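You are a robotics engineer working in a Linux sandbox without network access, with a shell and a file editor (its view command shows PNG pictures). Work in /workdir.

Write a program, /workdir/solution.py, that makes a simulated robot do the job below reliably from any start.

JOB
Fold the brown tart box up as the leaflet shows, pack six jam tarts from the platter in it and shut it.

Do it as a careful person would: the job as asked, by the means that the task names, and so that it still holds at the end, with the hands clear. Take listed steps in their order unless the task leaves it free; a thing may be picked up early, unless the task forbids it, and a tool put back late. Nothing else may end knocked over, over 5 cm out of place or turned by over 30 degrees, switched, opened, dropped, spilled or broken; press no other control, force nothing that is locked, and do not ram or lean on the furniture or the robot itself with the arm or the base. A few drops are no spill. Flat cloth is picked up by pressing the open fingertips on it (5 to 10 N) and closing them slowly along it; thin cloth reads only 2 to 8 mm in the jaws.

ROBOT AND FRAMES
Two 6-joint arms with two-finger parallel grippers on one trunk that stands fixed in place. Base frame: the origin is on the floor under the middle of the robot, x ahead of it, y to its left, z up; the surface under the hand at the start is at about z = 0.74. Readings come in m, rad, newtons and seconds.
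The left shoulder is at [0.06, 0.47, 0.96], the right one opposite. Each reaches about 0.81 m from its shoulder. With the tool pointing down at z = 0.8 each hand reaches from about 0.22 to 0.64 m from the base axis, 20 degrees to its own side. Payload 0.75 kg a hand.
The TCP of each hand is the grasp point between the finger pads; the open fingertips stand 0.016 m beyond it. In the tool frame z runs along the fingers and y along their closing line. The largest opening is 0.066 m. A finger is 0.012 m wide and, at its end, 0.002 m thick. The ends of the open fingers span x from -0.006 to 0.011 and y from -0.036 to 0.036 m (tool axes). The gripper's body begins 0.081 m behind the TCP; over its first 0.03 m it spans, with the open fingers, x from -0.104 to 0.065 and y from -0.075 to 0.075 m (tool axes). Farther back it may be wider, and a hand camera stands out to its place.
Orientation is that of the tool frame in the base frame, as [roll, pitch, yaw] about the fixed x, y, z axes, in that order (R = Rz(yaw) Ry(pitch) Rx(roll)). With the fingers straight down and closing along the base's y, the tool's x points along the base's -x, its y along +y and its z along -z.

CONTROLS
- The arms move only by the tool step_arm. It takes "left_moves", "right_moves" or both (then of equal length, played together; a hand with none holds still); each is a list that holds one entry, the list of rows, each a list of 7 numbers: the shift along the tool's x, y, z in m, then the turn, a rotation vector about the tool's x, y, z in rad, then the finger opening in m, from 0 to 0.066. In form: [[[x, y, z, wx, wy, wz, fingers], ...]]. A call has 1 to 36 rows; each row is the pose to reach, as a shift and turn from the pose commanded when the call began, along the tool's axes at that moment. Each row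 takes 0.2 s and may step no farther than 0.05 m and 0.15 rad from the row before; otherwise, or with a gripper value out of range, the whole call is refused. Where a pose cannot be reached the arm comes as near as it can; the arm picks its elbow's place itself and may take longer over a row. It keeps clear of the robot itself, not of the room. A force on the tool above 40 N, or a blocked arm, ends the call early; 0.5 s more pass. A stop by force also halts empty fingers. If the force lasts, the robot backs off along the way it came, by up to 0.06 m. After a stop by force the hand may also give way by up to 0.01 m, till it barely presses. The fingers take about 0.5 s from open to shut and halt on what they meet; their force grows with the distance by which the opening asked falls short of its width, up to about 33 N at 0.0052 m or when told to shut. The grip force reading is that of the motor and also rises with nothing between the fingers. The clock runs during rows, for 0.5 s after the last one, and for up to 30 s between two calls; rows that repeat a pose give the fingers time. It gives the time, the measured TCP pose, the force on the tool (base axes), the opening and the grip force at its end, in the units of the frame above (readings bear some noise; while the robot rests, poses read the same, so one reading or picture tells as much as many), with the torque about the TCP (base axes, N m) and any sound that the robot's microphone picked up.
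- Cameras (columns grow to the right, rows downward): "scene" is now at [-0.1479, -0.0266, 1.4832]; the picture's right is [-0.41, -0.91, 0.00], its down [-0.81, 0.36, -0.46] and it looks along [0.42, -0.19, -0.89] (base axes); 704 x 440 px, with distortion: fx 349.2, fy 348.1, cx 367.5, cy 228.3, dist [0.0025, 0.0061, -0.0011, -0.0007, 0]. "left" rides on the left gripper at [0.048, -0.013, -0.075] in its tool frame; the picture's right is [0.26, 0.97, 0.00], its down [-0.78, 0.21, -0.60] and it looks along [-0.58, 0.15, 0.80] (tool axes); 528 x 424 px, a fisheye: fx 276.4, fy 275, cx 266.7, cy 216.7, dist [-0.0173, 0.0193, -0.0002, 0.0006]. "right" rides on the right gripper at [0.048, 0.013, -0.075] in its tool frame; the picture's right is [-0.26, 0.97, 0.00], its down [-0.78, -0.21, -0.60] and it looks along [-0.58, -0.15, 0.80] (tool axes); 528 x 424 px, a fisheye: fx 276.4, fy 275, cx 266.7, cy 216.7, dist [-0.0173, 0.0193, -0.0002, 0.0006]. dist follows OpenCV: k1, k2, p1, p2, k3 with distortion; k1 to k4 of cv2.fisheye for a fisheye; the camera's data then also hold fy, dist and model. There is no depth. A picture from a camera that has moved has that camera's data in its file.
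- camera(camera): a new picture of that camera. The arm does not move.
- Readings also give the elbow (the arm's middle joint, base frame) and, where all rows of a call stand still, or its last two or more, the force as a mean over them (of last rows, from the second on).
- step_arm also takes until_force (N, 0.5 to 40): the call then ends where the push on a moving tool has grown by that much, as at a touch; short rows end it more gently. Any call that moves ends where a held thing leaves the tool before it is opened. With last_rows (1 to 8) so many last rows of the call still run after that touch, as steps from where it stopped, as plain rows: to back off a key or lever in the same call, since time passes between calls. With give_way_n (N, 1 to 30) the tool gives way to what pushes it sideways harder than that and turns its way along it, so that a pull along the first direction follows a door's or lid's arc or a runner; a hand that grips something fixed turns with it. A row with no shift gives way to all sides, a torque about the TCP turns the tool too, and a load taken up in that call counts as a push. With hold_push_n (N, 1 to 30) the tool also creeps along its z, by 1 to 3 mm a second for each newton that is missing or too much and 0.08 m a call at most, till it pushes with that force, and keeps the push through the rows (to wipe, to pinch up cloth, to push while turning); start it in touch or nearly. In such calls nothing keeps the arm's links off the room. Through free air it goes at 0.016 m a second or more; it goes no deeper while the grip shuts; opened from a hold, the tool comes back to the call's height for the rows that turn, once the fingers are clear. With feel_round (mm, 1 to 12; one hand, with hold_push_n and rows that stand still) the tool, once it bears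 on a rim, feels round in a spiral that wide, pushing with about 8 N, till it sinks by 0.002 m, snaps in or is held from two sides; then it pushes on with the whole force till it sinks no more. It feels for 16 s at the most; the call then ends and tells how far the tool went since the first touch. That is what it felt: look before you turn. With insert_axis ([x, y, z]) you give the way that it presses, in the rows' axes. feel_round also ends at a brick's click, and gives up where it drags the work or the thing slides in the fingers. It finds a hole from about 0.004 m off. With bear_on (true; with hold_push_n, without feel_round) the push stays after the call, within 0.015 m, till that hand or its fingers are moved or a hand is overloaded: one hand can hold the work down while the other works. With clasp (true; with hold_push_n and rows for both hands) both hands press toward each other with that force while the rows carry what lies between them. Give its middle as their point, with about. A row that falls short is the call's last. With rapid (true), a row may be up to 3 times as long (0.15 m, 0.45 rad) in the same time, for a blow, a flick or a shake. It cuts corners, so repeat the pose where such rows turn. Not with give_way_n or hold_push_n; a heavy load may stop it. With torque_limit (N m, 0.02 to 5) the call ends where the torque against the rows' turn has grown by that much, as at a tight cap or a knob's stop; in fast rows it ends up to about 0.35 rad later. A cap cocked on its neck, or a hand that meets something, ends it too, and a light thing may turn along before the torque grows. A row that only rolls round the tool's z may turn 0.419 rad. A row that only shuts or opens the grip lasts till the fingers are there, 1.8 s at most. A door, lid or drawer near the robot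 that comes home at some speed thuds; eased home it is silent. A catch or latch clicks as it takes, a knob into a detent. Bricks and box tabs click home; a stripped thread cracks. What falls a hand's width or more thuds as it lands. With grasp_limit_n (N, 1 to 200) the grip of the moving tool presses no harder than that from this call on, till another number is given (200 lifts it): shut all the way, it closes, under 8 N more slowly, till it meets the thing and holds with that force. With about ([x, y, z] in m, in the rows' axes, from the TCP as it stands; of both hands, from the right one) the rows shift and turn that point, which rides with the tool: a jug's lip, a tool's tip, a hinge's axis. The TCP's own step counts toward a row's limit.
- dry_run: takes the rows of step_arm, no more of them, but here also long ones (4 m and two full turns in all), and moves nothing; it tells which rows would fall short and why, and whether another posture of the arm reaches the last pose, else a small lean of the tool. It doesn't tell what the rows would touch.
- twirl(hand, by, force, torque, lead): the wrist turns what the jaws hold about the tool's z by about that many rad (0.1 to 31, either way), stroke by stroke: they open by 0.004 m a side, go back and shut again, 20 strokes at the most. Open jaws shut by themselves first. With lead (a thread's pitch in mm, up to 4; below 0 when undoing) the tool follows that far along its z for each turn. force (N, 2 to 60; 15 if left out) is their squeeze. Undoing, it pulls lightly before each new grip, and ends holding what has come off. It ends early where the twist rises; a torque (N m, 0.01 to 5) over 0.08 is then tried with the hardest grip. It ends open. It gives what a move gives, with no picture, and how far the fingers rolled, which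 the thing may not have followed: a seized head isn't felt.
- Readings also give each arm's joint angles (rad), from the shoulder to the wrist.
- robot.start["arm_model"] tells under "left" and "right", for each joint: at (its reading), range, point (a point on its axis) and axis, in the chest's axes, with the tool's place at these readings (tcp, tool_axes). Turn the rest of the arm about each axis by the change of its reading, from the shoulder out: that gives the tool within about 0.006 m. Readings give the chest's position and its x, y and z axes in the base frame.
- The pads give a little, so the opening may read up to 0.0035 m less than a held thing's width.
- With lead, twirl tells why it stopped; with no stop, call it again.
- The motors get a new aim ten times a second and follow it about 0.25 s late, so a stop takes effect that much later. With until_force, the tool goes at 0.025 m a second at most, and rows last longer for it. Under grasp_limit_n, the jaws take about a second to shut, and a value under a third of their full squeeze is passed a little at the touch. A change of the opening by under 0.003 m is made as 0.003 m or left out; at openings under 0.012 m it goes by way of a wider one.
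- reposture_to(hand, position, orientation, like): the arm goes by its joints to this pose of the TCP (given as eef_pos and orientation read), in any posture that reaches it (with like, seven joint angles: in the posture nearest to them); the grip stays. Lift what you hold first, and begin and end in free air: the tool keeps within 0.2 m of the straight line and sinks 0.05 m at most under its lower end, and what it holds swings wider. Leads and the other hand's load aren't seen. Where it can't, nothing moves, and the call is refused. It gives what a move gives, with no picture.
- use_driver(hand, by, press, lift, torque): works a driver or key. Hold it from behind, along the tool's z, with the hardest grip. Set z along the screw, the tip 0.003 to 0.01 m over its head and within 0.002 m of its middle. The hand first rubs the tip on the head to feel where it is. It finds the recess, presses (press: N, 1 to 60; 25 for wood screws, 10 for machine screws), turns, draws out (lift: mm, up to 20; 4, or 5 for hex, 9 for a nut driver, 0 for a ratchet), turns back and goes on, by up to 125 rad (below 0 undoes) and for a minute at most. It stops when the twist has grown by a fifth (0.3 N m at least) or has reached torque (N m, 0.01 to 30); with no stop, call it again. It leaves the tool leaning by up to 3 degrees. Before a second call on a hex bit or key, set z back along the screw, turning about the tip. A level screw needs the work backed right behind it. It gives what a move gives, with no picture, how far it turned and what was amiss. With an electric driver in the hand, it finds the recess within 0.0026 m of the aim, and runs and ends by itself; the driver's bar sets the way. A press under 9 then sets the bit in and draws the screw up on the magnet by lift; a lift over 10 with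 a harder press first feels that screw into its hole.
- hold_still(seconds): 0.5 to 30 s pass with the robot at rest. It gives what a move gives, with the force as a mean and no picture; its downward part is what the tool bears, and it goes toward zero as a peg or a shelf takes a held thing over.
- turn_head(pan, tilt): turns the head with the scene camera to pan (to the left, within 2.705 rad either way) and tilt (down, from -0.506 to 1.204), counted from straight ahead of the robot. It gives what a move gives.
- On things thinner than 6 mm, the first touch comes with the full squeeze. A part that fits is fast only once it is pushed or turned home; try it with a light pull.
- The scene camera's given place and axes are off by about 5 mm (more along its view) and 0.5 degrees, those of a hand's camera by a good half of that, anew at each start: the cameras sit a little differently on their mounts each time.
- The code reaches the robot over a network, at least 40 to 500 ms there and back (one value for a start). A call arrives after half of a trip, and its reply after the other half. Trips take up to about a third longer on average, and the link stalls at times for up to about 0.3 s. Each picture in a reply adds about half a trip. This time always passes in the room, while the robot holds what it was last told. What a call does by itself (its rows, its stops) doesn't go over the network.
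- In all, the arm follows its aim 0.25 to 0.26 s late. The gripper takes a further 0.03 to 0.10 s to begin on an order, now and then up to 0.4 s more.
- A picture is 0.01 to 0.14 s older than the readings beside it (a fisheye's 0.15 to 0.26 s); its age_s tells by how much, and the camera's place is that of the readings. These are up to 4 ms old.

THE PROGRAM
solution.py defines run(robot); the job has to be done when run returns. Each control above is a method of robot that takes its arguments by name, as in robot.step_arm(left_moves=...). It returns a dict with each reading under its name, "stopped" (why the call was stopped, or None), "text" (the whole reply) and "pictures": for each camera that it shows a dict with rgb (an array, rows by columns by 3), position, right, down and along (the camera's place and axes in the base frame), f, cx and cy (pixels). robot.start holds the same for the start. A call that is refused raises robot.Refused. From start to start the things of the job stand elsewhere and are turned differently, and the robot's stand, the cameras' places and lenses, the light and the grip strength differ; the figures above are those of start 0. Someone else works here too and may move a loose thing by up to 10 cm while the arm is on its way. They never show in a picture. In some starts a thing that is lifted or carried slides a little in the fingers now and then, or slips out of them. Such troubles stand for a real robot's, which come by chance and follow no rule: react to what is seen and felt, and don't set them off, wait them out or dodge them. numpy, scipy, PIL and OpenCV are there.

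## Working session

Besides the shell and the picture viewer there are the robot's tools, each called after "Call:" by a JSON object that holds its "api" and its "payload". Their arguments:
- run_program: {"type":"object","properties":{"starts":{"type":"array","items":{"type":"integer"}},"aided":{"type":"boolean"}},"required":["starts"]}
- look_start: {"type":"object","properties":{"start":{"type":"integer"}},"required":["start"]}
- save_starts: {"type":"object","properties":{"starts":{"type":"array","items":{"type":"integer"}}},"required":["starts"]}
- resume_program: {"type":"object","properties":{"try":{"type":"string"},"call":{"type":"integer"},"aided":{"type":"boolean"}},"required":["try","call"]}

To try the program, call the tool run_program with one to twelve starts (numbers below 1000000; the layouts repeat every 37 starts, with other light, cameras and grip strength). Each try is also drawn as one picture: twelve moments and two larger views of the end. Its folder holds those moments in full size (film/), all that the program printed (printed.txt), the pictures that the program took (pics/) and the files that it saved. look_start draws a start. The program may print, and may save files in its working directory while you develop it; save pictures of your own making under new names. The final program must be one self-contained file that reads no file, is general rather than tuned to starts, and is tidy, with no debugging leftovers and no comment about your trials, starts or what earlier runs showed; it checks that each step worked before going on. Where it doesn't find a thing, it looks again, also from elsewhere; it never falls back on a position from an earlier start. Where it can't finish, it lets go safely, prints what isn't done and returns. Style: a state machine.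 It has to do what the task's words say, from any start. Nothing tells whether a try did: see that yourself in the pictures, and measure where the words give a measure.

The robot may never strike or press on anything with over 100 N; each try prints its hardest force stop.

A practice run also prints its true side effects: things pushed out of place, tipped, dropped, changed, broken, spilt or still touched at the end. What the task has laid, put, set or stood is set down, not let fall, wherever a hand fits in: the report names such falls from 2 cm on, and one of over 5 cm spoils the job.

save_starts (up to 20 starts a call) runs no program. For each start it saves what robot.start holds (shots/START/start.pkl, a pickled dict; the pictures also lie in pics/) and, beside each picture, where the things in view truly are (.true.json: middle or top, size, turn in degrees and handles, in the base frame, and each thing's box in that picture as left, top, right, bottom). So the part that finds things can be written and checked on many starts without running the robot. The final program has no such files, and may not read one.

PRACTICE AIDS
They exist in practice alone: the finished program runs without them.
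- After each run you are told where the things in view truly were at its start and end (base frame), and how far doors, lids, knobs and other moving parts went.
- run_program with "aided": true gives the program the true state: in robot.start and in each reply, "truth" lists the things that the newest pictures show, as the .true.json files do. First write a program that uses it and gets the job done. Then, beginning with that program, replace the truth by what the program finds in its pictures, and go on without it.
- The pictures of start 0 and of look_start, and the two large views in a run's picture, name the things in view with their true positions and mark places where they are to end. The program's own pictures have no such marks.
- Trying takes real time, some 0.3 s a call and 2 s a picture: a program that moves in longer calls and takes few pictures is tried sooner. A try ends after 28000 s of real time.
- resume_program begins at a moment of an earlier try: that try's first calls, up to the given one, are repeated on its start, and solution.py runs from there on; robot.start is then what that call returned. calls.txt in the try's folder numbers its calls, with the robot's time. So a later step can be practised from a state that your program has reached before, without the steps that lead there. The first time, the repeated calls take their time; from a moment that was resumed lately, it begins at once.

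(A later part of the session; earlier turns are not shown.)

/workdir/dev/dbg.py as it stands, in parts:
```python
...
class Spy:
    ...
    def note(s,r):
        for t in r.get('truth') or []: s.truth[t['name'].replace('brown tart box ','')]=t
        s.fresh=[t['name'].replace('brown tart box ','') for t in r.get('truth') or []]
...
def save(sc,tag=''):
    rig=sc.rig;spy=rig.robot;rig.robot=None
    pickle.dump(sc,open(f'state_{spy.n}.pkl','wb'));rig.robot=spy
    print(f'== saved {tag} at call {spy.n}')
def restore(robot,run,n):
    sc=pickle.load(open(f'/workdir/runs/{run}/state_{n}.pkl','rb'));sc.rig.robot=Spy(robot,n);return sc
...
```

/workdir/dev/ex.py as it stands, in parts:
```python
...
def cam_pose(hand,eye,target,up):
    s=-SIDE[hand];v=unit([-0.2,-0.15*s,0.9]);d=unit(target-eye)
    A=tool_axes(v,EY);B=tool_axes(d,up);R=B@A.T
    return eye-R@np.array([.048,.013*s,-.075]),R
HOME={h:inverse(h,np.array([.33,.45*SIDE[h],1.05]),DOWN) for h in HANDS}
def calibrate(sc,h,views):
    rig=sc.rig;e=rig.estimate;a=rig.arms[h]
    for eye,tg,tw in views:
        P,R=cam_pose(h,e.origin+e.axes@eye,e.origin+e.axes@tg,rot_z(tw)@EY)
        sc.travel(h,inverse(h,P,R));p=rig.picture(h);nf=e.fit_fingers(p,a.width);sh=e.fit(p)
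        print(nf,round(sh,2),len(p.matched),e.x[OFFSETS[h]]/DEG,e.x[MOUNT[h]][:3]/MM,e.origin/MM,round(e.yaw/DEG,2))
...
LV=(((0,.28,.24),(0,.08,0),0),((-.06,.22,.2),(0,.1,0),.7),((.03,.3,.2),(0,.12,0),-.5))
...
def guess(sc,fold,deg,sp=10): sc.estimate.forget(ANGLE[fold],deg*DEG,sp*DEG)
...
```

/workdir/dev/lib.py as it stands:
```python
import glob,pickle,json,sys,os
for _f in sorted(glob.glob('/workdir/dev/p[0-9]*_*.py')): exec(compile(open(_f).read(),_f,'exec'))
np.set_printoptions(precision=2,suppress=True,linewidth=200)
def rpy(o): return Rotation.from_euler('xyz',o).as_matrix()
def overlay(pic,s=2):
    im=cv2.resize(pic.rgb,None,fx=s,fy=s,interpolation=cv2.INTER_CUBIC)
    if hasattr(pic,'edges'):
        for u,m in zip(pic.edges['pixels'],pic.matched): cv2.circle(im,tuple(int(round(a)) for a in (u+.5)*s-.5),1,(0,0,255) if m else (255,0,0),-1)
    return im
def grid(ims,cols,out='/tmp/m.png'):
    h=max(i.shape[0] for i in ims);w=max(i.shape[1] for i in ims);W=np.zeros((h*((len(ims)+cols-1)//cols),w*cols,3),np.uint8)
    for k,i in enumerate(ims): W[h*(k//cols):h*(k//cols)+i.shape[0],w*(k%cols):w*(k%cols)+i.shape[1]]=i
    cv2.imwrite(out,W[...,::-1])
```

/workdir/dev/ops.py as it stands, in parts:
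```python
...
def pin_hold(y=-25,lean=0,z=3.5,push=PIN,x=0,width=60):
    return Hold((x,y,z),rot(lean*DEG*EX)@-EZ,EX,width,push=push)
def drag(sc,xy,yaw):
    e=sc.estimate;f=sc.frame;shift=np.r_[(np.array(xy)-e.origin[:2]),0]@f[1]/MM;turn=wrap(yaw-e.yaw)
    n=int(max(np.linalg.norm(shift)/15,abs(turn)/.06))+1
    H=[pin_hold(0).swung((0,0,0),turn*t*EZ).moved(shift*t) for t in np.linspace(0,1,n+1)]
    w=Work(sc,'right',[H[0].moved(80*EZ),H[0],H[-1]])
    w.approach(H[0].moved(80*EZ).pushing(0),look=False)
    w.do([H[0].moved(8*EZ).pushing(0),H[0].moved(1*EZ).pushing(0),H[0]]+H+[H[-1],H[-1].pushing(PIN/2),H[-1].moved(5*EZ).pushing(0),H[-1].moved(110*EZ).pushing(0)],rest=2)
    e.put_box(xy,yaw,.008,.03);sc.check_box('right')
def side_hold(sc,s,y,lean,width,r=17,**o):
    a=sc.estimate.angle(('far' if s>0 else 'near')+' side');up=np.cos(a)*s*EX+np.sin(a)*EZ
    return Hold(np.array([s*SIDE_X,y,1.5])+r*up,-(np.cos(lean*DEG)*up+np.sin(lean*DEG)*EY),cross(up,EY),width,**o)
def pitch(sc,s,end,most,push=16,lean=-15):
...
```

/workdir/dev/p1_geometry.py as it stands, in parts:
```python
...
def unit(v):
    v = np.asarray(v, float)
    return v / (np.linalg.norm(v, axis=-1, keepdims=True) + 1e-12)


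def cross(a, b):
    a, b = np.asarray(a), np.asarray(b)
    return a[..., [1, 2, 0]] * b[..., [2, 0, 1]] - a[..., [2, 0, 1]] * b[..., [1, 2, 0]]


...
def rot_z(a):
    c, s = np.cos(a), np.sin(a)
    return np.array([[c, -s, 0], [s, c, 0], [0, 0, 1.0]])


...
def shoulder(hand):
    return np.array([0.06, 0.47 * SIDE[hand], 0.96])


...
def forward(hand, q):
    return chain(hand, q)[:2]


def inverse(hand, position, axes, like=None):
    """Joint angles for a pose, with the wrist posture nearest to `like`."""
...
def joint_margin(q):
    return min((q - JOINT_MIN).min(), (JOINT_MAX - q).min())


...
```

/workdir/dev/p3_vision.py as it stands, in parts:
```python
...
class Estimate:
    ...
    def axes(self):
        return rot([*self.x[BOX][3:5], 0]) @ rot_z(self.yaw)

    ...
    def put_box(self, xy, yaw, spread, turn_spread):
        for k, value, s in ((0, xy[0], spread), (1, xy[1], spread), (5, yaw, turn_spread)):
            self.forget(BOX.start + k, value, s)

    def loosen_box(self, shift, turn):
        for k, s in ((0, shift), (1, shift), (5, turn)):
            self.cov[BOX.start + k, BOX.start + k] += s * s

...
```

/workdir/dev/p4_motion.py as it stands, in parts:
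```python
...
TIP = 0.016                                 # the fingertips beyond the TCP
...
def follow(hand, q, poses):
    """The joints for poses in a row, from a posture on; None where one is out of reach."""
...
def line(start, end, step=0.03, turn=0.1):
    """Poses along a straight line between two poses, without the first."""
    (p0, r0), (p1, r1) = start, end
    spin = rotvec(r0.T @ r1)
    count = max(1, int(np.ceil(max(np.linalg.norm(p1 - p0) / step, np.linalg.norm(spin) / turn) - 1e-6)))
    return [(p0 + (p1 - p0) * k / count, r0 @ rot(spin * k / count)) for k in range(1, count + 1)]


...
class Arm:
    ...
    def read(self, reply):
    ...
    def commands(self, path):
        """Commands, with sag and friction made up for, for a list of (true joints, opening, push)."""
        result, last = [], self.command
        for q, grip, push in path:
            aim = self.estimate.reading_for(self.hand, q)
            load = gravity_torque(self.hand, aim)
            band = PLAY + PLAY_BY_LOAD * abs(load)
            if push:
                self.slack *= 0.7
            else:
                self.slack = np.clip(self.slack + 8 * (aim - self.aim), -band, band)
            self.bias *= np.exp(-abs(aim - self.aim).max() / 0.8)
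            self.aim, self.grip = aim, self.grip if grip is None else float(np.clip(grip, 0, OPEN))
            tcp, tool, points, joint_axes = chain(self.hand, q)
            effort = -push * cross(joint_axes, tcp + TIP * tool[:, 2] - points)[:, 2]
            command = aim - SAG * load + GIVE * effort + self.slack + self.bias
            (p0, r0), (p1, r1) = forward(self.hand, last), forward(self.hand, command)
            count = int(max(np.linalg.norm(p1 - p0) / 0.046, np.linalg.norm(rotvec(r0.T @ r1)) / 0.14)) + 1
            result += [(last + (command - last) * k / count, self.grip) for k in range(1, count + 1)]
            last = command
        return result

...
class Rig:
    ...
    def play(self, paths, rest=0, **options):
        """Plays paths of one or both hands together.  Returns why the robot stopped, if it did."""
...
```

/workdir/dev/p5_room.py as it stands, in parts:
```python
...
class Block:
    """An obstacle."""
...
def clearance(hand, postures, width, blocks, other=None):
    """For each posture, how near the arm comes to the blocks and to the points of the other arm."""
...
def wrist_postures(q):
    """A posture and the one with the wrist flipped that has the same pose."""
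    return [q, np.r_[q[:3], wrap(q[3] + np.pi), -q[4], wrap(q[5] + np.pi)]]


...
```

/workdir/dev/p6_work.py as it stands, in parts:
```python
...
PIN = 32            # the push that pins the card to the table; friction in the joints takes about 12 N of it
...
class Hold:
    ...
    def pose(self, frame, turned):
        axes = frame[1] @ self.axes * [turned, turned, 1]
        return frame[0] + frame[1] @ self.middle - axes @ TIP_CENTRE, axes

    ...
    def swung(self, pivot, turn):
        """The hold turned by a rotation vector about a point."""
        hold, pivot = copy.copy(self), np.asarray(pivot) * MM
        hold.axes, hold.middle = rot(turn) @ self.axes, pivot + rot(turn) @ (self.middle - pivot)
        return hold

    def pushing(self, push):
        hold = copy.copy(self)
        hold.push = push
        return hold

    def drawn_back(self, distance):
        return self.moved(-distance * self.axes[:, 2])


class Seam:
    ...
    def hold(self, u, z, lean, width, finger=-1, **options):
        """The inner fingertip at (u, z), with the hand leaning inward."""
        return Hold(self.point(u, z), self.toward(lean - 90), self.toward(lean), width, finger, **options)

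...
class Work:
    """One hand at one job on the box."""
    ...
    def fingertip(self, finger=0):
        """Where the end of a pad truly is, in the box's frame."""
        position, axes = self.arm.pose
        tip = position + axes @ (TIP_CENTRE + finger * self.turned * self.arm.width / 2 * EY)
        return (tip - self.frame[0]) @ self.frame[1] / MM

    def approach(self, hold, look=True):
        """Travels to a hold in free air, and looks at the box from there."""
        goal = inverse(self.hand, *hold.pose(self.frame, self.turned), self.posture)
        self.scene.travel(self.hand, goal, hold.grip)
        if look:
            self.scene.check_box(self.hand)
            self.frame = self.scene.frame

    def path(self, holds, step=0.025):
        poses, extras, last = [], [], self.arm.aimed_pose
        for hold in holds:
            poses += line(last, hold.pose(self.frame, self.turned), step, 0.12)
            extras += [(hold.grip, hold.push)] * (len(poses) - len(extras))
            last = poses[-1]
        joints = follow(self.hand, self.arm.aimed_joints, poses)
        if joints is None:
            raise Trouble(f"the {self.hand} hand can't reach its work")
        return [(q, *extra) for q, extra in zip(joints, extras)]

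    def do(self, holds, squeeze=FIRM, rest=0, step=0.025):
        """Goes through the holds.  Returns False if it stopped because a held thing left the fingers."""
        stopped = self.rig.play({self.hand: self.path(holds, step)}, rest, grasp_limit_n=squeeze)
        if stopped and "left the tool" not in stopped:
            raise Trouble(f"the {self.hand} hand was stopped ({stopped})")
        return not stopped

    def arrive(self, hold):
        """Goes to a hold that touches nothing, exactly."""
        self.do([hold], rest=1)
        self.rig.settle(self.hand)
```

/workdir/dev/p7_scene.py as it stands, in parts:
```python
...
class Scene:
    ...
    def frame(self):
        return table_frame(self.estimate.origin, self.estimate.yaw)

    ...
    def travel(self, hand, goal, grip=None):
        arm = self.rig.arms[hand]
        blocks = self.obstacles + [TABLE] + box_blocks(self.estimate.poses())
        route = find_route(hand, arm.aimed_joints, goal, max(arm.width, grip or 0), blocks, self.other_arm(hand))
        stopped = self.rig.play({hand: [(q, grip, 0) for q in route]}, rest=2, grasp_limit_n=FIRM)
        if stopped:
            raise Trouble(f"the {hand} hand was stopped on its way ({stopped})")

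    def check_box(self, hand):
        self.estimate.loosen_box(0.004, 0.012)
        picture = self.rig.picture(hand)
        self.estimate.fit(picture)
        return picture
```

Call:
{"api": "resume_program", "payload": {"try": "050_start3", "call": 165, "aided": true}}

```text
start 3: the program crashed; ended at 259 s after 3 calls; force stops 0; side effects: none; picture: runs/051_start3/film.png
truly, at the start (base frame, m): brown tart box middle [0.439, -0.214, 0.742], turned 173.0 degrees; jam tart middle [0.573, 0.11, 0.761], turned 18.0 degrees; brown tart box inside top [0.438, -0.215, 0.743], turned 173.0 degrees; jam tart middle [0.577, 0.196, 0.761], turned 42.0 degrees; jam tart middle [0.566, 0.018, 0.761], turned 32.0 degrees; jam tart middle [0.491, 0.204, 0.761], turned 78.0 degrees; jam tart middle [0.486, 0.11, 0.761], turned 1.0 degrees; jam tart middle [0.483, 0.027, 0.761], turned 43.0 degrees; brown tart box front wall middle [0.454, -0.091, 0.742], turned to -0.1 degrees (shut 90.0, open 0.0); brown tart box right front ear middle [0.338, -0.074, 0.742], turned to 0.0 degrees (shut 90.0, open 0.0); brown tart box wall top middle [0.458, -0.067, 0.742], turned to -0.0 degrees (shut 90.0, open 0.0); brown tart box right side middle [0.321, -0.198, 0.742], turned to 0.0 degrees (shut 90.0, open 0.0); brown tart box inner wall middle [0.461, -0.042, 0.742], turned to -0.0 degrees (shut 90.0, open 0.0); brown tart box left front ear middle [0.572, -0.104, 0.742], turned to 0.0 degrees (shut 90.0, open 0.0); brown tart box left side middle [0.556, -0.229, 0.742], turned to 0.0 degrees (shut 90.0, open 0.0); platter middle [0.529, 0.111, 0.745], turned -3.0 degrees
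truly, at the end (base frame, m): brown tart box middle [0.408, -0.249, 0.742], turned 174.0 degrees; jam tart middle [0.574, 0.112, 0.761], turned 18.0 degrees; brown tart box inside top [0.407, -0.251, 0.743], turned 174.0 degrees; jam tart middle [0.579, 0.198, 0.761], turned 41.0 degrees; jam tart middle [0.566, 0.021, 0.761], turned 31.0 degrees; jam tart middle [0.492, 0.207, 0.761], turned 77.0 degrees; jam tart middle [0.487, 0.114, 0.761], turned 1.0 degrees; jam tart middle [0.483, 0.03, 0.761], turned 43.0 degrees; brown tart box left side middle [0.509, -0.26, 0.763], turned to 75.8 degrees (shut 90.0, open 0.0); brown tart box right side middle [0.305, -0.238, 0.762], turned to 72.0 degrees (shut 90.0, open 0.0); brown tart box left back ear middle [0.475, -0.364, 0.768], turned to 68.5 degrees (shut 90.0, open 0.0); brown tart box right back ear middle [0.313, -0.349, 0.769], turned to 62.0 degrees (shut 90.0, open 0.0); brown tart box left front ear middle [0.496, -0.15, 0.768], turned to 67.2 degrees (shut 90.0, open 0.0); brown tart box right front ear middle [0.34, -0.132, 0.77], turned to 66.6 degrees (shut 90.0, open 0.0); brown tart box back wall middle [0.394, -0.372, 0.742], turned to 0.0 degrees (shut 90.0, open 0.0); brown tart box front wall middle [0.421, -0.127, 0.742], turned to 0.1 degrees (shut 90.0, open 0.0)
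truly, parts that move: brown tart box front wall turns from 90 (shut) to 0 (open) degrees: -0.1 at the start, -0.1 to 0.1 on the way, 0.1 at the end; brown tart box right front ear turns from 90 (shut) to 0 (open) degrees: 0 at the start, -0.9 to 127.2 on the way, 66.6 at the end; brown tart box wall top turns from 90 (shut) to 0 (open) degrees: -0 at the start, -0 to -0 on the way, 0 at the end; brown tart box right side turns from 90 (shut) to 0 (open) degrees: 0 at the start, 0 to 135 on the way, 72 at the end; brown tart box inner wall turns from 90 (shut) to 0 (open) degrees: -0 at the start, -0 to -0 on the way, 0 at the end; brown tart box left front ear turns from 90 (shut) to 0 (open) degrees: 0 at the start, -1 to 126.9 on the way, 67.2 at the end; brown tart box left side turns from 90 (shut) to 0 (open) degrees: 0 at the start, 0 to 88.3 on the way, 75.8 at the end; brown tart box right back ear turns from 90 (shut) to 0 (open) degrees: 19.7 at the start, -0.3 to 118.8 on the way, 62 at the end
   look 168 0.73 [ 410.   -246.22] -5.8 {'far side': 78.2, 'far front ear': 66.6, 'far back ear': 67.2, 'near side': 70.1, 'near front ear': 64.9, 'near back ear': 62.4} | far side=75.8 near side=72.0 far back ear=68.5 near back ear=62.0 far front ear=67.2 near front ear=66.6 box=[0.408, -0.249] -6.0 tilt 0
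== saved  at call 168
Traceback (most recent call last):
  File "solution.py", line 6, in run
    pitch(sc,1,1,60);save(sc)
    ~~~~~^^^^^^^^^^^
  File "/workdir/dev/ops.py", line 75, in pitch
    w=Work(sc,'right',[op.drawn_back(70),op,at(most/2),at(most)])
  File "/workdir/dev/p6_work.py", line 103, in __init__
    raise Trouble(f"the {hand} hand can't work where the box stands")
lib.Trouble: the right hand can't work where the box stands
```

```bash
cd /workdir/dev; cat >> dbg.py <<'E'
def why(hand,holds,frame,blocks,other=None):
    for turned in (1,-1):
        poses=[h.pose(frame,turned) for h in holds]
        reach=max(np.linalg.norm(p-WRIST_TO_TCP*r[:,2]-shoulder(hand)) for p,r in poses)
        poses=poses[:1]+[pose for a,b in zip(poses,poses[1:]) for pose in line(a,b,.06,.18)]
        for q in wrist_postures(inverse(hand,*poses[0])):
            P=[];qq=q
            for p in poses: qq=inverse(hand,*p,qq);P.append(qq)
            P=np.array(P);m=np.minimum(P-JOINT_MIN,JOINT_MAX-P).min(0)
            print(hand,turned,'reach %.3f'%reach,'q4 %.2f..%.2f'%(P[:,4].min(),P[:,4].max()),'margin',m,'gaps',np.array([clearance(hand,P,max(h.width for h in holds),[b]).min() for b in blocks])/MM,'' if other is None else 'other %.0f'%(clearance(hand,P,.06,[Block((0,0,-9),np.eye(3),(1,1,1))],other).min()/MM))
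def load(run,n): return pickle.load(open(f'/workdir/runs/{run}/state_{n}.pkl','rb'))
E
cat > /tmp/t.py <<'E'
import sys;sys.path.insert(0,'/workdir/dev')
from ops import *
sc=load('051_start3',168)
for s in (-1,1):
  for lean in (-15,-28):
    end=1;y=76;piv=(0,FRONT_Y,1.5)
    shut=side_hold(sc,s,y,end*lean,3,grip=0);op=side_hold(sc,s,y,end*lean,24)
    at=lambda a: shut.swung(piv,-end*a*DEG*EX)
    print(s,lean);why('right',[op.drawn_back(70),op,at(30),at(60)],sc.frame,sc.obstacles)
E
python /tmp/t.py
```

```text
-1 -15
right 1 reach 0.530 q4 0.21..1.63 margin [1.87 0.26 0.8  2.12 0.56 2.68] gaps [14.65 90.09] 
right 1 reach 0.530 q4 -1.63..-0.21 margin [ 1.87  0.26  0.8   0.4   0.2  -0.44] gaps [14.65 90.09] 
right -1 reach 0.524 q4 0.19..1.62 margin [ 1.88  0.29  0.77  2.04  0.57 -0.5 ] gaps [14.64 90.83] 
right -1 reach 0.524 q4 -1.62..-0.19 margin [1.88 0.29 0.77 0.4  0.21 2.64] gaps [14.64 90.83] 
-1 -28
right 1 reach 0.495 q4 -0.20..1.36 margin [1.91 0.43 0.61 2.12 0.83 2.43] gaps [  9.48 104.97] 
right 1 reach 0.495 q4 -1.36..0.20 margin [ 1.91  0.43  0.61 -0.04  0.47 -0.35] gaps [  9.48 104.97] 
right -1 reach 0.489 q4 -0.22..1.35 margin [ 1.91  0.45  0.58  2.01  0.84 -0.45] gaps [  9.54 105.71] 
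right -1 reach 0.489 q4 -1.35..0.22 margin [1.91 0.45 0.58 0.01 0.48 2.46] gaps [  9.54 105.71] 
1 -15
right 1 reach 0.696 q4 1.19..2.22 margin [ 2.32 -0.21 -0.1   2.64 -0.03  1.9 ] gaps [71.14 19.5 ] 
right 1 reach 0.696 q4 -2.22..-1.19 margin [ 2.32 -0.21 -0.1  -0.5  -0.39  0.64] gaps [71.14 19.5 ] 
right -1 reach 0.691 q4 1.17..2.22 margin [ 2.33 -0.2  -0.1   2.63 -0.03  0.65] gaps [72.38 78.98] 
right -1 reach 0.691 q4 -2.22..-1.17 margin [ 2.33 -0.2  -0.1  -0.51 -0.39  1.89] gaps [72.38 78.98] 
1 -28
right 1 reach 0.665 q4 1.04..2.07 margin [ 2.35 -0.17 -0.1   2.43  0.12  1.67] gaps [77.93 31.11] 
right 1 reach 0.665 q4 -2.07..-1.04 margin [ 2.35 -0.17 -0.1  -0.36 -0.24  0.6 ] gaps [77.93 31.11] 
right -1 reach 0.660 q4 1.03..2.08 margin [ 2.36 -0.16 -0.1   2.43  0.11  0.61] gaps [78.95 79.54] 
right -1 reach 0.660 q4 -2.08..-1.03 margin [ 2.36 -0.16 -0.1  -0.36 -0.25  1.65] gaps [78.95 79.54] 
```

```bash
cd /workdir; cat > solution.py <<'E'
import sys;sys.path.insert(0,'/workdir/dev')
from ops import *
def run(robot):
    sc=restore(robot,'051_start3',168)
    pitch(sc,-1,1,60,lean=-6);save(sc)
E
```

```text
(no output)
```

Call:
{"api": "resume_program", "payload": {"try": "051_start3", "call": 168, "aided": true}}

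```text
start 3: the program ran to its end; ended at 274 s after 10 calls; force stops 0; side effects: none; picture: runs/052_start3/film.png
truly, at the start (base frame, m): brown tart box middle [0.439, -0.214, 0.742], turned 173.0 degrees; jam tart middle [0.573, 0.11, 0.761], turned 18.0 degrees; brown tart box inside top [0.438, -0.215, 0.743], turned 173.0 degrees; jam tart middle [0.577, 0.196, 0.761], turned 42.0 degrees; jam tart middle [0.566, 0.018, 0.761], turned 32.0 degrees; jam tart middle [0.491, 0.204, 0.761], turned 78.0 degrees; jam tart middle [0.486, 0.11, 0.761], turned 1.0 degrees; jam tart middle [0.483, 0.027, 0.761], turned 43.0 degrees; brown tart box front wall middle [0.454, -0.091, 0.742], turned to -0.1 degrees (shut 90.0, open 0.0); brown tart box right front ear middle [0.338, -0.074, 0.742], turned to 0.0 degrees (shut 90.0, open 0.0); brown tart box wall top middle [0.458, -0.067, 0.742], turned to -0.0 degrees (shut 90.0, open 0.0); brown tart box right side middle [0.321, -0.198, 0.742], turned to 0.0 degrees (shut 90.0, open 0.0); brown tart box inner wall middle [0.461, -0.042, 0.742], turned to -0.0 degrees (shut 90.0, open 0.0); brown tart box left front ear middle [0.572, -0.104, 0.742], turned to 0.0 degrees (shut 90.0, open 0.0); brown tart box left side middle [0.556, -0.229, 0.742], turned to 0.0 degrees (shut 90.0, open 0.0); platter middle [0.529, 0.111, 0.745], turned -3.0 degrees
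truly, at the end (base frame, m): brown tart box middle [0.41, -0.249, 0.742], turned 174.0 degrees; jam tart middle [0.574, 0.112, 0.761], turned 18.0 degrees; brown tart box inside top [0.41, -0.251, 0.743], turned 174.0 degrees; jam tart middle [0.579, 0.198, 0.761], turned 41.0 degrees; jam tart middle [0.566, 0.021, 0.761], turned 31.0 degrees; jam tart middle [0.492, 0.207, 0.761], turned 77.0 degrees; jam tart middle [0.487, 0.114, 0.761], turned 1.0 degrees; jam tart middle [0.483, 0.03, 0.761], turned 43.0 degrees; brown tart box right front ear middle [0.341, -0.132, 0.77], turned to 66.6 degrees (shut 90.0, open 0.0); brown tart box right side middle [0.307, -0.238, 0.762], turned to 69.5 degrees (shut 90.0, open 0.0); brown tart box front wall middle [0.423, -0.128, 0.751], turned to 24.6 degrees (shut 90.0, open 0.0); brown tart box wall top middle [0.425, -0.106, 0.761], turned to 0.0 degrees (shut 90.0, open 0.0); brown tart box inner wall middle [0.428, -0.084, 0.771], turned to 0.0 degrees (shut 90.0, open 0.0); brown tart box right back ear middle [0.315, -0.349, 0.769], turned to 62.0 degrees (shut 90.0, open 0.0); brown tart box left front ear middle [0.501, -0.149, 0.77], turned to 67.0 degrees (shut 90.0, open 0.0); brown tart box back wall middle [0.397, -0.371, 0.742], turned to 0.0 degrees (shut 90.0, open 0.0)
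truly, parts that move: brown tart box front wall turns from 90 (shut) to 0 (open) degrees: -0.1 at the start, -0.1 to 54 on the way, 24.6 at the end; brown tart box right front ear turns from 90 (shut) to 0 (open) degrees: 0 at the start, 0 to 73.8 on the way, 66.6 at the end; brown tart box wall top turns from 90 (shut) to 0 (open) degrees: -0 at the start, -0 to -0 on the way, 0 at the end; brown tart box right side turns from 90 (shut) to 0 (open) degrees: 0 at the start, 0 to 72 on the way, 69.5 at the end; brown tart box inner wall turns from 90 (shut) to 0 (open) degrees: -0 at the start, -0 to -0 on the way, 0 at the end; brown tart box left front ear turns from 90 (shut) to 0 (open) degrees: 0 at the start, 0 to 74.5 on the way, 67 at the end; brown tart box left side turns from 90 (shut) to 0 (open) degrees: 0 at the start, 0 to 75.8 on the way, 71.3 at the end; brown tart box left back ear turns from 90 (shut) to 0 (open) degrees: 68.7 at the start, 68.5 to 68.7 on the way, 68.5 at the end
   look 170 0.91 [ 409.08 -244.82] -5.9 {'far side': 78.1, 'far front ear': 66.6, 'far back ear': 67.2, 'near side': 70.1, 'near front ear': 65.1, 'near back ear': 62.4} | near front ear=66.6 near side=72.0 near back ear=62.0 far front ear=67.2 box=[0.408, -0.249] -6.0 tilt 0
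172 264s grip in [-101.1   76.5   18.4] w 1.8 sq 33.6 F [-1. -2.  2.] near front ear=66.6 near side=69.8 far front ear=67.2 near back ear=62.0 far side=75.8 box=[0.408, -0.249] -6.0 tilt 0
174 266s half in [-98.7  84.7  28.1] w 2.0 sq 33.0 F [ 1. -3.  6.] near front ear=66.6 near side=69.7 front=24.0 far front ear=67.2 near back ear=62.0 far side=75.8 box=[0.411, -0.242] -7.0 tilt 24
176 269s most in [-98.5 100.   33.6] w 2.0 sq 33.1 F [-3. -8. 11.] near front ear=73.8 near side=70.3 front=54.0 far front ear=74.5 near back ear=62.0 far side=71.3 box=[0.415, -0.209] -7.0 tilt 54
   look 178 0.88 [ 410.93 -243.32] -6.1 {'front': 24.8, 'far side': 78.1, 'far front ear': 66.7, 'far back ear': 67.2, 'near side': 70.1, 'near front ear': 65.2, 'near back ear': 62.4} | near front ear=66.6 near side=69.5 front=24.6 near back ear=62.0 far front ear=67.0 box=[0.41, -0.249] -6.0 tilt 0
== saved  at call 178
```

```bash
cd /workdir/dev; cat >> ops.py <<'E'

def roll_hold(u,z,out,width,grip=None,x=-40,side=15,push=0):
    """The left hand's inner pad end at u beyond the front crease."""
    along=-unit(np.array([-np.tan(side*DEG),np.tan(out*DEG),1]))
    return Hold((x,FRONT_Y+u,z+1.5),along,rot(-out*DEG*EX)@EY,width,finger=-1,grip=grip,push=push)
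def table(rows,size=12):
    rows=np.array(rows,float);out=[rows[0]]
    for a,b in zip(rows,rows[1:]):
        n=int(np.ceil(np.hypot(*(b-a)[:2])/size));out+=[a+(b-a)*k/n for k in range(1,n+1)]
    return out
RAISE=[(95,9,20,0,0),(88,12,20,0,.05),(66,42,20,0,.3),(26,70,18,8,.7),(-7,72,14,24,1)]
ROLL=[(-7,72,14,24),(-28,58,10,36),(-32,41,6,42),(-27,26,6,34),(-18,17,6,23)]
def roll_front(sc,shift):
    e=sc.estimate;rig=sc.rig
    pin=pin_hold(-25,-30,x=-15)
    r=Work(sc,'right',[pin.moved(80*EZ),pin,pin.moved(shift*EY)])
    r.approach(pin.moved(70*EZ).pushing(0),look=False)
    r.do([pin.moved(8*EZ).pushing(0),pin.moved(EZ).pushing(0),pin,pin,pin],rest=1);note(r,'pin');t0=r.fingertip()
    w=Work(sc,'left',[roll_hold(95,100,20,0),roll_hold(*RAISE[0][:4])]+[roll_hold(*k).moved(shift*EY) for k in ROLL])
    w.approach(roll_hold(100,100,20,0));w.arrive(roll_hold(*RAISE[0][:4]));note(w,'start',True)
    T=table(RAISE)
    st=rig.play({'left':w.path([roll_hold(*k[:4]).moved(shift*k[4]*EY) for k in T]),'right':r.path([pin.moved((shift+5)*k[4]*EY) for k in T])},1);print(st)
    moved=(r.fingertip()-t0)*[1,1,0];print('moved',moved);note(w,'raised',True);note(r,'pin')
    e.x[BOX.start:BOX.start+2]+=(w.frame[1]@moved*MM)[:2];w.frame=sc.frame;save(sc)
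    T=table(ROLL,8)
    w.do([roll_hold(*k) for k in T[:6]],rest=1);note(w,'over',True)
    w.do([roll_hold(*k) for k in T[6:]],rest=1);note(w,'down',True)
    w.do([roll_hold(-12,15,6,16,10)]+[roll_hold(-8.3,14,6,9.8,0)]*4,rest=1);note(w,'squeeze',True)
    w.do([roll_hold(-8.3,14,a,9.8,0) for a in (3,0)],rest=1);note(w,'lean',True)
    w.do([roll_hold(-20,14,6,30)]*3+[roll_hold(-20,110,6,30)],rest=2)
    for k in ('front','top','inner'): guess(sc,k,90,3)
    note(w,'free',True);note(w,'scene','scene');save(sc)
E
cat > ../solution.py <<'E'
import sys;sys.path.insert(0,'/workdir/dev')
from ops import *
def run(robot):
    sc=restore(robot,'052_start3',178)
    sc.estimate.loosen_box(.001,.002)
    calibrate(sc,'left',LV);save(sc)
    roll_front(sc,85)
E
cat > /tmp/t.py <<'E'
import sys;sys.path.insert(0,'/workdir/dev')
from ops import *
sc=load('052_start3',178);shift=85;e=sc.estimate
pin=pin_hold(-25,-30,x=-15);print(pin.axes)
why('right',[pin.moved(80*EZ),pin,pin.moved(shift*EY)],sc.frame,sc.obstacles)
why('left',[roll_hold(95,100,20,0),roll_hold(*RAISE[0][:4])]+[roll_hold(*k).moved(shift*EY) for k in ROLL],sc.frame,sc.obstacles)
for eye,tg,tw in LV:
    P,R=cam_pose('left',e.origin+e.axes@eye,e.origin+e.axes@tg,rot_z(tw)@EY);q=inverse('left',P,R);print(P,q,joint_margin(q),np.linalg.norm(forward('left',q)[0]-P))
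E
python /tmp/t.py
```

```text
[[ 0.    1.    0.  ]
 [ 0.87  0.   -0.5 ]
 [-0.5   0.   -0.87]]
right 1 reach 0.528 q4 1.23..1.45 margin [2.21 0.3  0.92 2.69 0.74 0.43] gaps [135.37  68.92] 
right 1 reach 0.528 q4 -1.45..-1.23 margin [2.21 0.3  0.92 0.21 0.38 2.45] gaps [135.37  68.92] 
right -1 reach 0.534 q4 1.24..1.46 margin [2.21 0.27 0.88 2.69 0.73 2.46] gaps [135.49   8.68] 
right -1 reach 0.534 q4 -1.46..-1.24 margin [2.21 0.27 0.88 0.2  0.37 0.43] gaps [135.49   8.68] 
left 1 reach 0.580 q4 0.60..1.10 margin [1.98 0.17 0.48 2.87 1.09 2.01] gaps [119.63  30.98] 
left 1 reach 0.580 q4 -1.10..-0.60 margin [ 1.98  0.17  0.48 -0.27  0.73  0.8 ] gaps [119.63  30.98] 
left -1 reach 0.576 q4 0.58..1.07 margin [1.97 0.19 0.53 2.87 1.12 0.82] gaps [56.85 36.48] 
left -1 reach 0.576 q4 -1.07..-0.58 margin [ 1.97  0.19  0.53 -0.27  0.76  1.99] gaps [56.85 36.48] 
[ 0.47 -0.02  0.91] [0.64 0.94 0.8  0.92 1.24 0.34] 0.2779771582763306 4.0387735874537054e-13
[ 0.41 -0.04  0.86] [0.84 0.69 1.42 1.   0.49 0.76] 0.5315794419755643 8.43106101071542e-13
[ 0.48 -0.02  0.89] [ 0.62  1.29  0.2   0.86  1.62 -0.01] -0.10420751668647982 0.02379672438330915
```

```bash
cd /workdir/dev; sed -i 's/pin=pin_hold(-25,-30,x=-15)/pin=pin_hold(-25,30,x=-15,z=5.5)/' ops.py; sed -i 's/^LV=.*/LV=(((0,.28,.24),(0,.08,0),0),((-.06,.22,.2),(0,.1,0),.7),((-.07,.27,.17),(0,.1,0),-.5))/' ex.py; sed -i 's/pin=pin_hold(-25,-30,x=-15)/pin=pin_hold(-25,30,x=-15,z=5.5)/' /tmp/t.py; python /tmp/t.py
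```

```text
[[-0.    1.    0.  ]
 [ 0.87  0.    0.5 ]
 [ 0.5   0.   -0.87]]
right 1 reach 0.376 q4 0.50..0.69 margin [2.56 0.66 0.93 1.95 1.5  1.73] gaps [124.37 161.46] 
right 1 reach 0.376 q4 -0.69..-0.50 margin [2.56 0.66 0.93 0.72 1.14 0.89] gaps [124.37 161.46] 
right -1 reach 0.380 q4 0.50..0.69 margin [2.54 0.66 0.94 1.97 1.5  0.93] gaps [124.49 161.46] 
right -1 reach 0.380 q4 -0.69..-0.50 margin [2.54 0.66 0.94 0.71 1.14 1.69] gaps [124.49 161.46] 
left 1 reach 0.580 q4 0.60..1.10 margin [1.98 0.17 0.48 2.87 1.09 2.01] gaps [119.63  30.98] 
left 1 reach 0.580 q4 -1.10..-0.60 margin [ 1.98  0.17  0.48 -0.27  0.73  0.8 ] gaps [119.63  30.98] 
left -1 reach 0.576 q4 0.58..1.07 margin [1.97 0.19 0.53 2.87 1.12 0.82] gaps [56.85 36.48] 
left -1 reach 0.576 q4 -1.07..-0.58 margin [ 1.97  0.19  0.53 -0.27  0.76  1.99] gaps [56.85 36.48] 
[ 0.47 -0.02  0.91] [0.64 0.94 0.8  0.92 1.24 0.34] 0.2779771582763306 4.0387735874537054e-13
[ 0.41 -0.04  0.86] [0.84 0.69 1.42 1.   0.49 0.76] 0.5315794419755643 8.43106101071542e-13
[ 0.41 -0.04  0.87] [ 0.8   0.73  1.27  0.85  0.78 -0.53] 0.48615850852249465 5.630391954230511e-13
```

Call:
{"api": "resume_program", "payload": {"try": "052_start3", "call": 178, "aided": true}}

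```text
start 3: the program crashed; ended at 310 s after 19 calls; force stops 1, the hardest at 40 N; side effects: tart box is still touched; tart box inner is still touched; picture: runs/053_start3/film.png
truly, at the start (base frame, m): brown tart box middle [0.439, -0.214, 0.742], turned 173.0 degrees; jam tart middle [0.573, 0.11, 0.761], turned 18.0 degrees; brown tart box inside top [0.438, -0.215, 0.743], turned 173.0 degrees; jam tart middle [0.577, 0.196, 0.761], turned 42.0 degrees; jam tart middle [0.566, 0.018, 0.761], turned 32.0 degrees; jam tart middle [0.491, 0.204, 0.761], turned 78.0 degrees; jam tart middle [0.486, 0.11, 0.761], turned 1.0 degrees; jam tart middle [0.483, 0.027, 0.761], turned 43.0 degrees; brown tart box front wall middle [0.454, -0.091, 0.742], turned to -0.1 degrees (shut 90.0, open 0.0); brown tart box right front ear middle [0.338, -0.074, 0.742], turned to 0.0 degrees (shut 90.0, open 0.0); brown tart box wall top middle [0.458, -0.067, 0.742], turned to -0.0 degrees (shut 90.0, open 0.0); brown tart box right side middle [0.321, -0.198, 0.742], turned to 0.0 degrees (shut 90.0, open 0.0); brown tart box inner wall middle [0.461, -0.042, 0.742], turned to -0.0 degrees (shut 90.0, open 0.0); brown tart box left front ear middle [0.572, -0.104, 0.742], turned to 0.0 degrees (shut 90.0, open 0.0); brown tart box left side middle [0.556, -0.229, 0.742], turned to 0.0 degrees (shut 90.0, open 0.0); platter middle [0.529, 0.111, 0.745], turned -3.0 degrees
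truly, at the end (base frame, m): brown tart box middle [0.415, -0.244, 0.741], turned 173.0 degrees; brown tart box inside top [0.415, -0.245, 0.743], turned 173.0 degrees; jam tart middle [0.579, 0.198, 0.761], turned 41.0 degrees; jam tart middle [0.566, 0.021, 0.761], turned 31.0 degrees; jam tart middle [0.492, 0.207, 0.761], turned 77.0 degrees; jam tart middle [0.483, 0.03, 0.761], turned 43.0 degrees; brown tart box inner wall middle [0.435, -0.08, 0.774], turned to 0.5 degrees (shut 90.0, open 0.0); brown tart box wall top middle [0.433, -0.102, 0.763], turned to 0.9 degrees (shut 90.0, open 0.0); brown tart box back wall middle [0.4, -0.366, 0.742], turned to 0.0 degrees (shut 90.0, open 0.0); brown tart box right front ear middle [0.348, -0.126, 0.77], turned to 66.6 degrees (shut 90.0, open 0.0); brown tart box right side middle [0.312, -0.231, 0.762], turned to 69.5 degrees (shut 90.0, open 0.0); brown tart box front wall middle [0.43, -0.124, 0.751], turned to 27.0 degrees (shut 90.0, open 0.0); brown tart box right back ear middle [0.319, -0.342, 0.769], turned to 62.0 degrees (shut 90.0, open 0.0); brown tart box left back ear middle [0.484, -0.36, 0.769], turned to 68.5 degrees (shut 90.0, open 0.0); brown tart box left side middle [0.518, -0.256, 0.762], turned to 71.3 degrees (shut 90.0, open 0.0); brown tart box left front ear middle [0.508, -0.145, 0.77], turned to 67.0 degrees (shut 90.0, open 0.0)
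truly, parts that move: brown tart box front wall turns from 90 (shut) to 0 (open) degrees: -0.1 at the start, -0.1 to 54 on the way, 27 at the end; brown tart box right front ear turns from 90 (shut) to 0 (open) degrees: 0 at the start, 0 to 73.8 on the way, 66.6 at the end; brown tart box wall top turns from 90 (shut) to 0 (open) degrees: -0 at the start, -0 to 0.9 on the way, 0.9 at the end; brown tart box right side turns from 90 (shut) to 0 (open) degrees: 0 at the start, 0 to 72 on the way, 69.5 at the end; brown tart box inner wall turns from 90 (shut) to 0 (open) degrees: -0 at the start, -0 to 0.5 on the way, 0.5 at the end; brown tart box left front ear turns from 90 (shut) to 0 (open) degrees: 0 at the start, 0 to 74.5 on the way, 67 at the end; brown tart box left side turns from 90 (shut) to 0 (open) degrees: 0 at the start, 0 to 75.8 on the way, 71.3 at the end; brown tart box left back ear turns from 90 (shut) to 0 (open) degrees: 68.7 at the start, 68.5 to 68.7 on the way, 68.5 at the end
1 0.78 366 [ 0.04  0.05  0.24 -1.45  0.09  0.98] [-0.23 -0.11 -0.4 ] [ 411.54 -244.62  741.49] -6.3
1 0.68 206 [ 0.2  -0.26  1.1  -1.47 -0.52  0.79] [ 0.94  0.66 -2.42] [ 410.63 -243.2   741.49] -6.1
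2 0.78 327 [ 0.15 -0.43  1.05 -1.38 -0.36  0.82] [ 0.35  0.37 -1.03] [ 411.02 -244.02  741.49] -6.18
== saved  at call 184
187 295s pin in [-45.2 -25.9   5.9] w 59.5 sq 0.1 F [-3. -2. 23.] 
   look 189 0.55 [ 413.84 -244.93] -6.1 {'front': 24.5, 'far side': 77.8, 'far front ear': 66.8, 'far back ear': 66.4, 'near side': 70.0, 'near front ear': 65.6, 'near back ear': 62.2} | near side=69.5 near back ear=62.0 far back ear=68.5 far side=71.3 near front ear=66.6 box=[0.41, -0.249] -6.0 tilt 0
195 307s start in [-40.  195.5  10.6] w 0.0 sq 23.9 F [-4.  5.  1.] front=24.6 near side=69.5 near front ear=66.6 near back ear=62.0 far back ear=68.5 box=[0.41, -0.249] -6.0 tilt 0
   ! 196 step_arm ['stopped in row 7 (right hand): the force on the tool passed its limit at 40 N (the readings are from after the stop); the commanded pose is now the measured one']
stopped in row 7 (right hand): the force on the tool passed its limit at 40 N (the readings are from after the stop); the commanded pose is now the measured one
moved [4.31 6.21 0.  ]
197 309s raised in [-36.6 193.6  42.3] w 1.8 sq 0.1 F [-1.  3.  2.] inner=0.5 top=0.9 near front ear=66.6 near side=69.5 front=27.0 near back ear=62.0 far back ear=68.5 box=[0.415, -0.244] -7.0 tilt 0
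197 309s pin in [-41.  -18.9   6.2] w 59.7 sq 0.2 F [1. 0. 3.] 
== saved  at call 197
Traceback (most recent call last):
  File "solution.py", line 7, in run
    roll_front(sc,85)
    ~~~~~~~~~~^^^^^^^
  File "/workdir/dev/ops.py", line 106, in roll_front
    w.do([roll_hold(*k) for k in T[:6]],rest=1);note(w,'over',True)
    ~~~~^^^^^^^^^^^^^^^^^^^^^^^^^^^^^^^^^^^^^^^
  File "/workdir/dev/p6_work.py", line 137, in do
    stopped = self.rig.play({self.hand: self.path(holds, step)}, rest, grasp_limit_n=squeeze)
                                        ~~~~~~~~~^^^^^^^^^^^^^
  File "/workdir/dev/p6_work.py", line 132, in path
    raise Trouble(f"the {self.hand} hand can't reach its work")
lib.Trouble: the left hand can't reach its work
```

```bash
cd /workdir/dev; python - <<'E'
s=open('p4_motion.py').read()
s=s.replace('''            if push:
                self.slack *= 0.7
''','''            if np.isscalar(push) and push:
                self.slack *= 0.7
''').replace('''            effort = -push * cross(joint_axes, tcp + TIP * tool[:, 2] - points)[:, 2]
''','''            effort = cross(joint_axes, tcp + TIP * tool[:, 2] - points) @ (-push * EZ if np.isscalar(push) else push)
''')
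open('p4_motion.py','w').write(s)
s=open('p6_work.py').read()
s=s.replace('''            extras += [(hold.grip, hold.push)] * (len(poses) - len(extras))''','''            push = hold.push if np.isscalar(hold.push) else self.frame[1] @ hold.push
            extras += [(hold.grip, push)] * (len(poses) - len(extras))''')
open('p6_work.py','w').write(s)
s=open('ops.py').read()
s=s.replace("pin=pin_hold(-25,30,x=-15,z=5.5)","pin=pin_hold(-45,12,x=-15,z=4)")
s=s.replace("r.path([pin.moved((shift+5)*k[4]*EY) for k in T])},1);print(st)","r.path([pin.moved(shift*k[4]*EY).pushing(np.array([0,9.,-16]) if k[4] else PIN) for k in T])},1);print(st);assert not st")
s=s.replace("note(w,'raised',True);note(r,'pin')","note(w,'raised',True);note(r,'pin');r.do([pin.moved(moved)]*2);note(r,'pin')")
open('ops.py','w').write(s)
E
cat > ../solution.py <<'E'
import sys;sys.path.insert(0,'/workdir/dev')
from ops import *
def run(robot):
    sc=restore(robot,'053_start3',184)
    roll_front(sc,85)
E
```

```text
(no output)
```

Call:
{"api": "resume_program", "payload": {"try": "053_start3", "call": 184, "aided": true}}

```text
start 3: the program ran to its end; ended at 320 s after 21 calls; force stops 0; side effects: tart box is still touched; picture: runs/054_start3/film.png
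truly, at the start (base frame, m): brown tart box middle [0.439, -0.214, 0.742], turned 173.0 degrees; jam tart middle [0.573, 0.11, 0.761], turned 18.0 degrees; brown tart box inside top [0.438, -0.215, 0.743], turned 173.0 degrees; jam tart middle [0.577, 0.196, 0.761], turned 42.0 degrees; jam tart middle [0.566, 0.018, 0.761], turned 32.0 degrees; jam tart middle [0.491, 0.204, 0.761], turned 78.0 degrees; jam tart middle [0.486, 0.11, 0.761], turned 1.0 degrees; jam tart middle [0.483, 0.027, 0.761], turned 43.0 degrees; brown tart box front wall middle [0.454, -0.091, 0.742], turned to -0.1 degrees (shut 90.0, open 0.0); brown tart box right front ear middle [0.338, -0.074, 0.742], turned to 0.0 degrees (shut 90.0, open 0.0); brown tart box wall top middle [0.458, -0.067, 0.742], turned to -0.0 degrees (shut 90.0, open 0.0); brown tart box right side middle [0.321, -0.198, 0.742], turned to 0.0 degrees (shut 90.0, open 0.0); brown tart box inner wall middle [0.461, -0.042, 0.742], turned to -0.0 degrees (shut 90.0, open 0.0); brown tart box left front ear middle [0.572, -0.104, 0.742], turned to 0.0 degrees (shut 90.0, open 0.0); brown tart box left side middle [0.556, -0.229, 0.742], turned to 0.0 degrees (shut 90.0, open 0.0); platter middle [0.529, 0.111, 0.745], turned -3.0 degrees
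truly, at the end (base frame, m): brown tart box middle [0.422, -0.214, 0.741], turned 174.0 degrees; brown tart box inside top [0.421, -0.216, 0.743], turned 174.0 degrees; jam tart middle [0.579, 0.198, 0.761], turned 41.0 degrees; jam tart middle [0.566, 0.021, 0.761], turned 31.0 degrees; jam tart middle [0.492, 0.207, 0.761], turned 77.0 degrees; jam tart middle [0.487, 0.114, 0.761], turned 1.0 degrees; jam tart middle [0.483, 0.03, 0.761], turned 43.0 degrees; brown tart box right side middle [0.317, -0.203, 0.762], turned to 67.4 degrees (shut 90.0, open 0.0); brown tart box inner wall middle [0.439, -0.063, 0.791], turned to 1.1 degrees (shut 90.0, open 0.0); brown tart box wall top middle [0.437, -0.08, 0.774], turned to 1.4 degrees (shut 90.0, open 0.0); brown tart box right front ear middle [0.353, -0.097, 0.771], turned to 67.0 degrees (shut 90.0, open 0.0); brown tart box back wall middle [0.408, -0.337, 0.741], turned to 0.0 degrees (shut 90.0, open 0.0); brown tart box right back ear middle [0.325, -0.314, 0.77], turned to 61.8 degrees (shut 90.0, open 0.0); brown tart box front wall middle [0.435, -0.098, 0.756], turned to 43.7 degrees (shut 90.0, open 0.0); brown tart box left side middle [0.525, -0.226, 0.762], turned to 70.2 degrees (shut 90.0, open 0.0); brown tart box left back ear middle [0.492, -0.33, 0.769], turned to 68.2 degrees (shut 90.0, open 0.0)
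truly, parts that move: brown tart box front wall turns from 90 (shut) to 0 (open) degrees: -0.1 at the start, -0.1 to 81.6 on the way, 43.7 at the end; brown tart box right front ear turns from 90 (shut) to 0 (open) degrees: 0 at the start, 0 to 85.9 on the way, 67 at the end; brown tart box wall top turns from 90 (shut) to 0 (open) degrees: -0 at the start, -0 to 10.3 on the way, 1.4 at the end; brown tart box right side turns from 90 (shut) to 0 (open) degrees: 0 at the start, 0 to 69.5 on the way, 67.4 at the end; brown tart box inner wall turns from 90 (shut) to 0 (open) degrees: -0 at the start, -0 to 9.4 on the way, 1.1 at the end; brown tart box left front ear turns from 90 (shut) to 0 (open) degrees: 0 at the start, 0 to 67 on the way, 67 at the end; brown tart box left side turns from 90 (shut) to 0 (open) degrees: 0 at the start, 0 to 71.3 on the way, 70.2 at the end; brown tart box right back ear turns from 90 (shut) to 0 (open) degrees: 62 at the start, 61.8 to 62 on the way, 61.8 at the end
187 295s pin in [-46.3 -45.6   3.9] w 59.7 sq 0.1 F [-3. -1. 22.] 
   look 189 0.55 [ 412.85 -244.34] -6.2 {'front': 24.5, 'far side': 77.8, 'far front ear': 66.8, 'far back ear': 66.4, 'near side': 70.1, 'near front ear': 65.6, 'near back ear': 62.2} | near back ear=62.0 near side=69.5 far back ear=68.5 far side=71.3 near front ear=66.6 box=[0.41, -0.249] -6.0 tilt 0
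191 302s start in [-39.9 196.5   9.9] w 0.0 sq 24.2 F [-3.  5.  1.] near back ear=62.0 front=24.6 near front ear=66.6 near side=69.5 far back ear=68.5 box=[0.41, -0.249] -6.0 tilt 0
None
moved [ 6.83 78.36  0.  ]
193 306s raised in [-30.3 185.9  79.5] w 23.8 sq 0.0 F [-5.  9.  5.] inner=9.4 top=10.3 near side=67.9 near front ear=70.3 front=50.5 near back ear=61.8 far side=70.4 box=[0.421, -0.214] -7.0 tilt 0
193 306s pin in [-39.5  33.4   4.5] w 59.7 sq 0.0 F [ -2. -12.  15.] 
194 308s pin in [-39.5  33.8   4.2] w 59.7 sq 0.1 F [-4. -2. 21.] 
== saved  at call 194
196 310s over in [-33.2  74.5  57.8] w 38.7 sq 0.0 F [2. 1. 3.] inner=7.7 top=9.0 near front ear=85.7 front=81.2 near side=67.4 near back ear=61.8 far side=70.2 box=[0.421, -0.214] -6.0 tilt 0
198 313s down in [-35.6  86.   21.9] w 23.0 sq 0.0 F [ 5. -6. -1.] near front ear=85.9 top=5.1 front=81.6 inner=4.1 near side=67.4 near back ear=61.8 far side=70.2 box=[0.422, -0.214] -6.0 tilt 0
200 315s squeeze in [-36.9 100.6  15.8] w 0.0 sq 26.1 F [ 5. -6. -2.] near front ear=81.4 top=4.3 front=71.8 inner=3.5 near side=67.4 near back ear=61.8 far side=70.2 box=[0.422, -0.214] -6.0 tilt 0
202 317s lean in [-33.8 100.5  20.9] w 0.0 sq 25.7 F [-6.  8.  4.] top=5.3 near front ear=82.8 front=74.9 inner=4.2 near side=67.4 near back ear=61.8 far side=70.2 box=[0.422, -0.214] -6.0 tilt 0
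204 320s free in [-37.6  84.1 112.1] w 30.0 sq 0.1 F [-0. -0. -2.] near side=67.4 inner=1.1 top=1.4 near front ear=67.0 near back ear=61.8 front=43.7 far side=70.2 box=[0.422, -0.214] -6.0 tilt 0
205 320s scene in [-37.6  84.1 112.1] w 30.0 sq 0.1 F [-0. -0. -2.] near side=67.4 inner=1.1 top=1.4 near front ear=67.0 near back ear=61.8 front=43.7 far side=70.2 far back ear=68.2 box=[0.422, -0.214] -6.0 tilt 0
== saved  at call 205
```

```bash
cd /workdir/dev; python - <<'E'
s=open('ops.py').read()
i=s.index('RAISE=[')
s=s[:i]+'''RAISE=[(82,45,20,0),(64,48,20,0),(26,70,18,8),(-7,72,14,24)]
ROLL=[(-7,72,14,24),(-28,58,10,36),(-32,41,6,42),(-27,26,6,34),(-18,17,6,23)]
def pin_floor(sc):
    pin=pin_hold(-45,12,x=-15,z=4)
    r=Work(sc,'right',[pin.moved(80*EZ),pin])
    r.approach(pin.moved(70*EZ).pushing(0),look=False)
    r.do([pin.moved(8*EZ).pushing(0),pin.moved(EZ).pushing(0),pin,pin,pin],rest=1);note(r,'pin');return r,pin
def unpin(r,pin): r.do([pin.pushing(PIN/2),pin.moved(5*EZ).pushing(0),pin.moved(110*EZ).pushing(0)],rest=1)
def roll_front(sc):
    e=sc.estimate;rig=sc.rig
    r,pin=pin_floor(sc)
    w=Work(sc,'left',[roll_hold(95,110,20,0)]+[roll_hold(*k) for k in RAISE+ROLL])
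    w.approach(roll_hold(95,110,20,0));w.arrive(roll_hold(*RAISE[0]));note(w,'start',True)
    w.do([roll_hold(*k) for k in table(RAISE)],rest=1);note(w,'raised',True)
    T=table(ROLL,8)
    w.do([roll_hold(*k) for k in T[:5]],rest=1);note(w,'over',True)
    w.do([roll_hold(*k) for k in T[5:8]],rest=1);note(w,'level',True)
    w.do([roll_hold(*k) for k in T[8:]],rest=1);note(w,'down',True)
    w.do([roll_hold(-12,15,6,16,10)]+[roll_hold(-8.3,14,6,9.8,0)]*4,rest=1);note(w,'squeeze',True)
    w.do([roll_hold(-8.3,14,a,9.8,0) for a in (3,0)],rest=1);note(w,'lean',True)
    w.do([roll_hold(-20,14,6,30)]*3+[roll_hold(-20,110,6,30)],rest=2)
    for k in ('front','top','inner'): guess(sc,k,90,3)
    note(w,'free',True);unpin(r,pin);note(w,'scene','scene');save(sc)
'''
open('ops.py','w').write(s)
E
cat > ../solution.py <<'E'
import sys;sys.path.insert(0,'/workdir/dev')
from ops import *
def run(robot):
    sc=restore(robot,'054_start3',205);e=sc.estimate;rig=sc.rig
    a=rig.arms['right'];P,R=a.aimed_pose
    rig.play({'right':[(q,None,0) for q in follow('right',a.aimed_joints,line((P,R),(P+.11*EZ,R)))]},2)
    for k in ('top','inner'): guess(sc,k,1,2)
    guess(sc,'front',44,4);e.put_box((.422,-.21),-6*DEG,.005,.02)
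    sc.travel('left',HOME['left']);sc.check_box('right')
    drag(sc,(.41,-.165),-5*DEG);save(sc)
    roll_front(sc)
E
```

```text
(no output)
```

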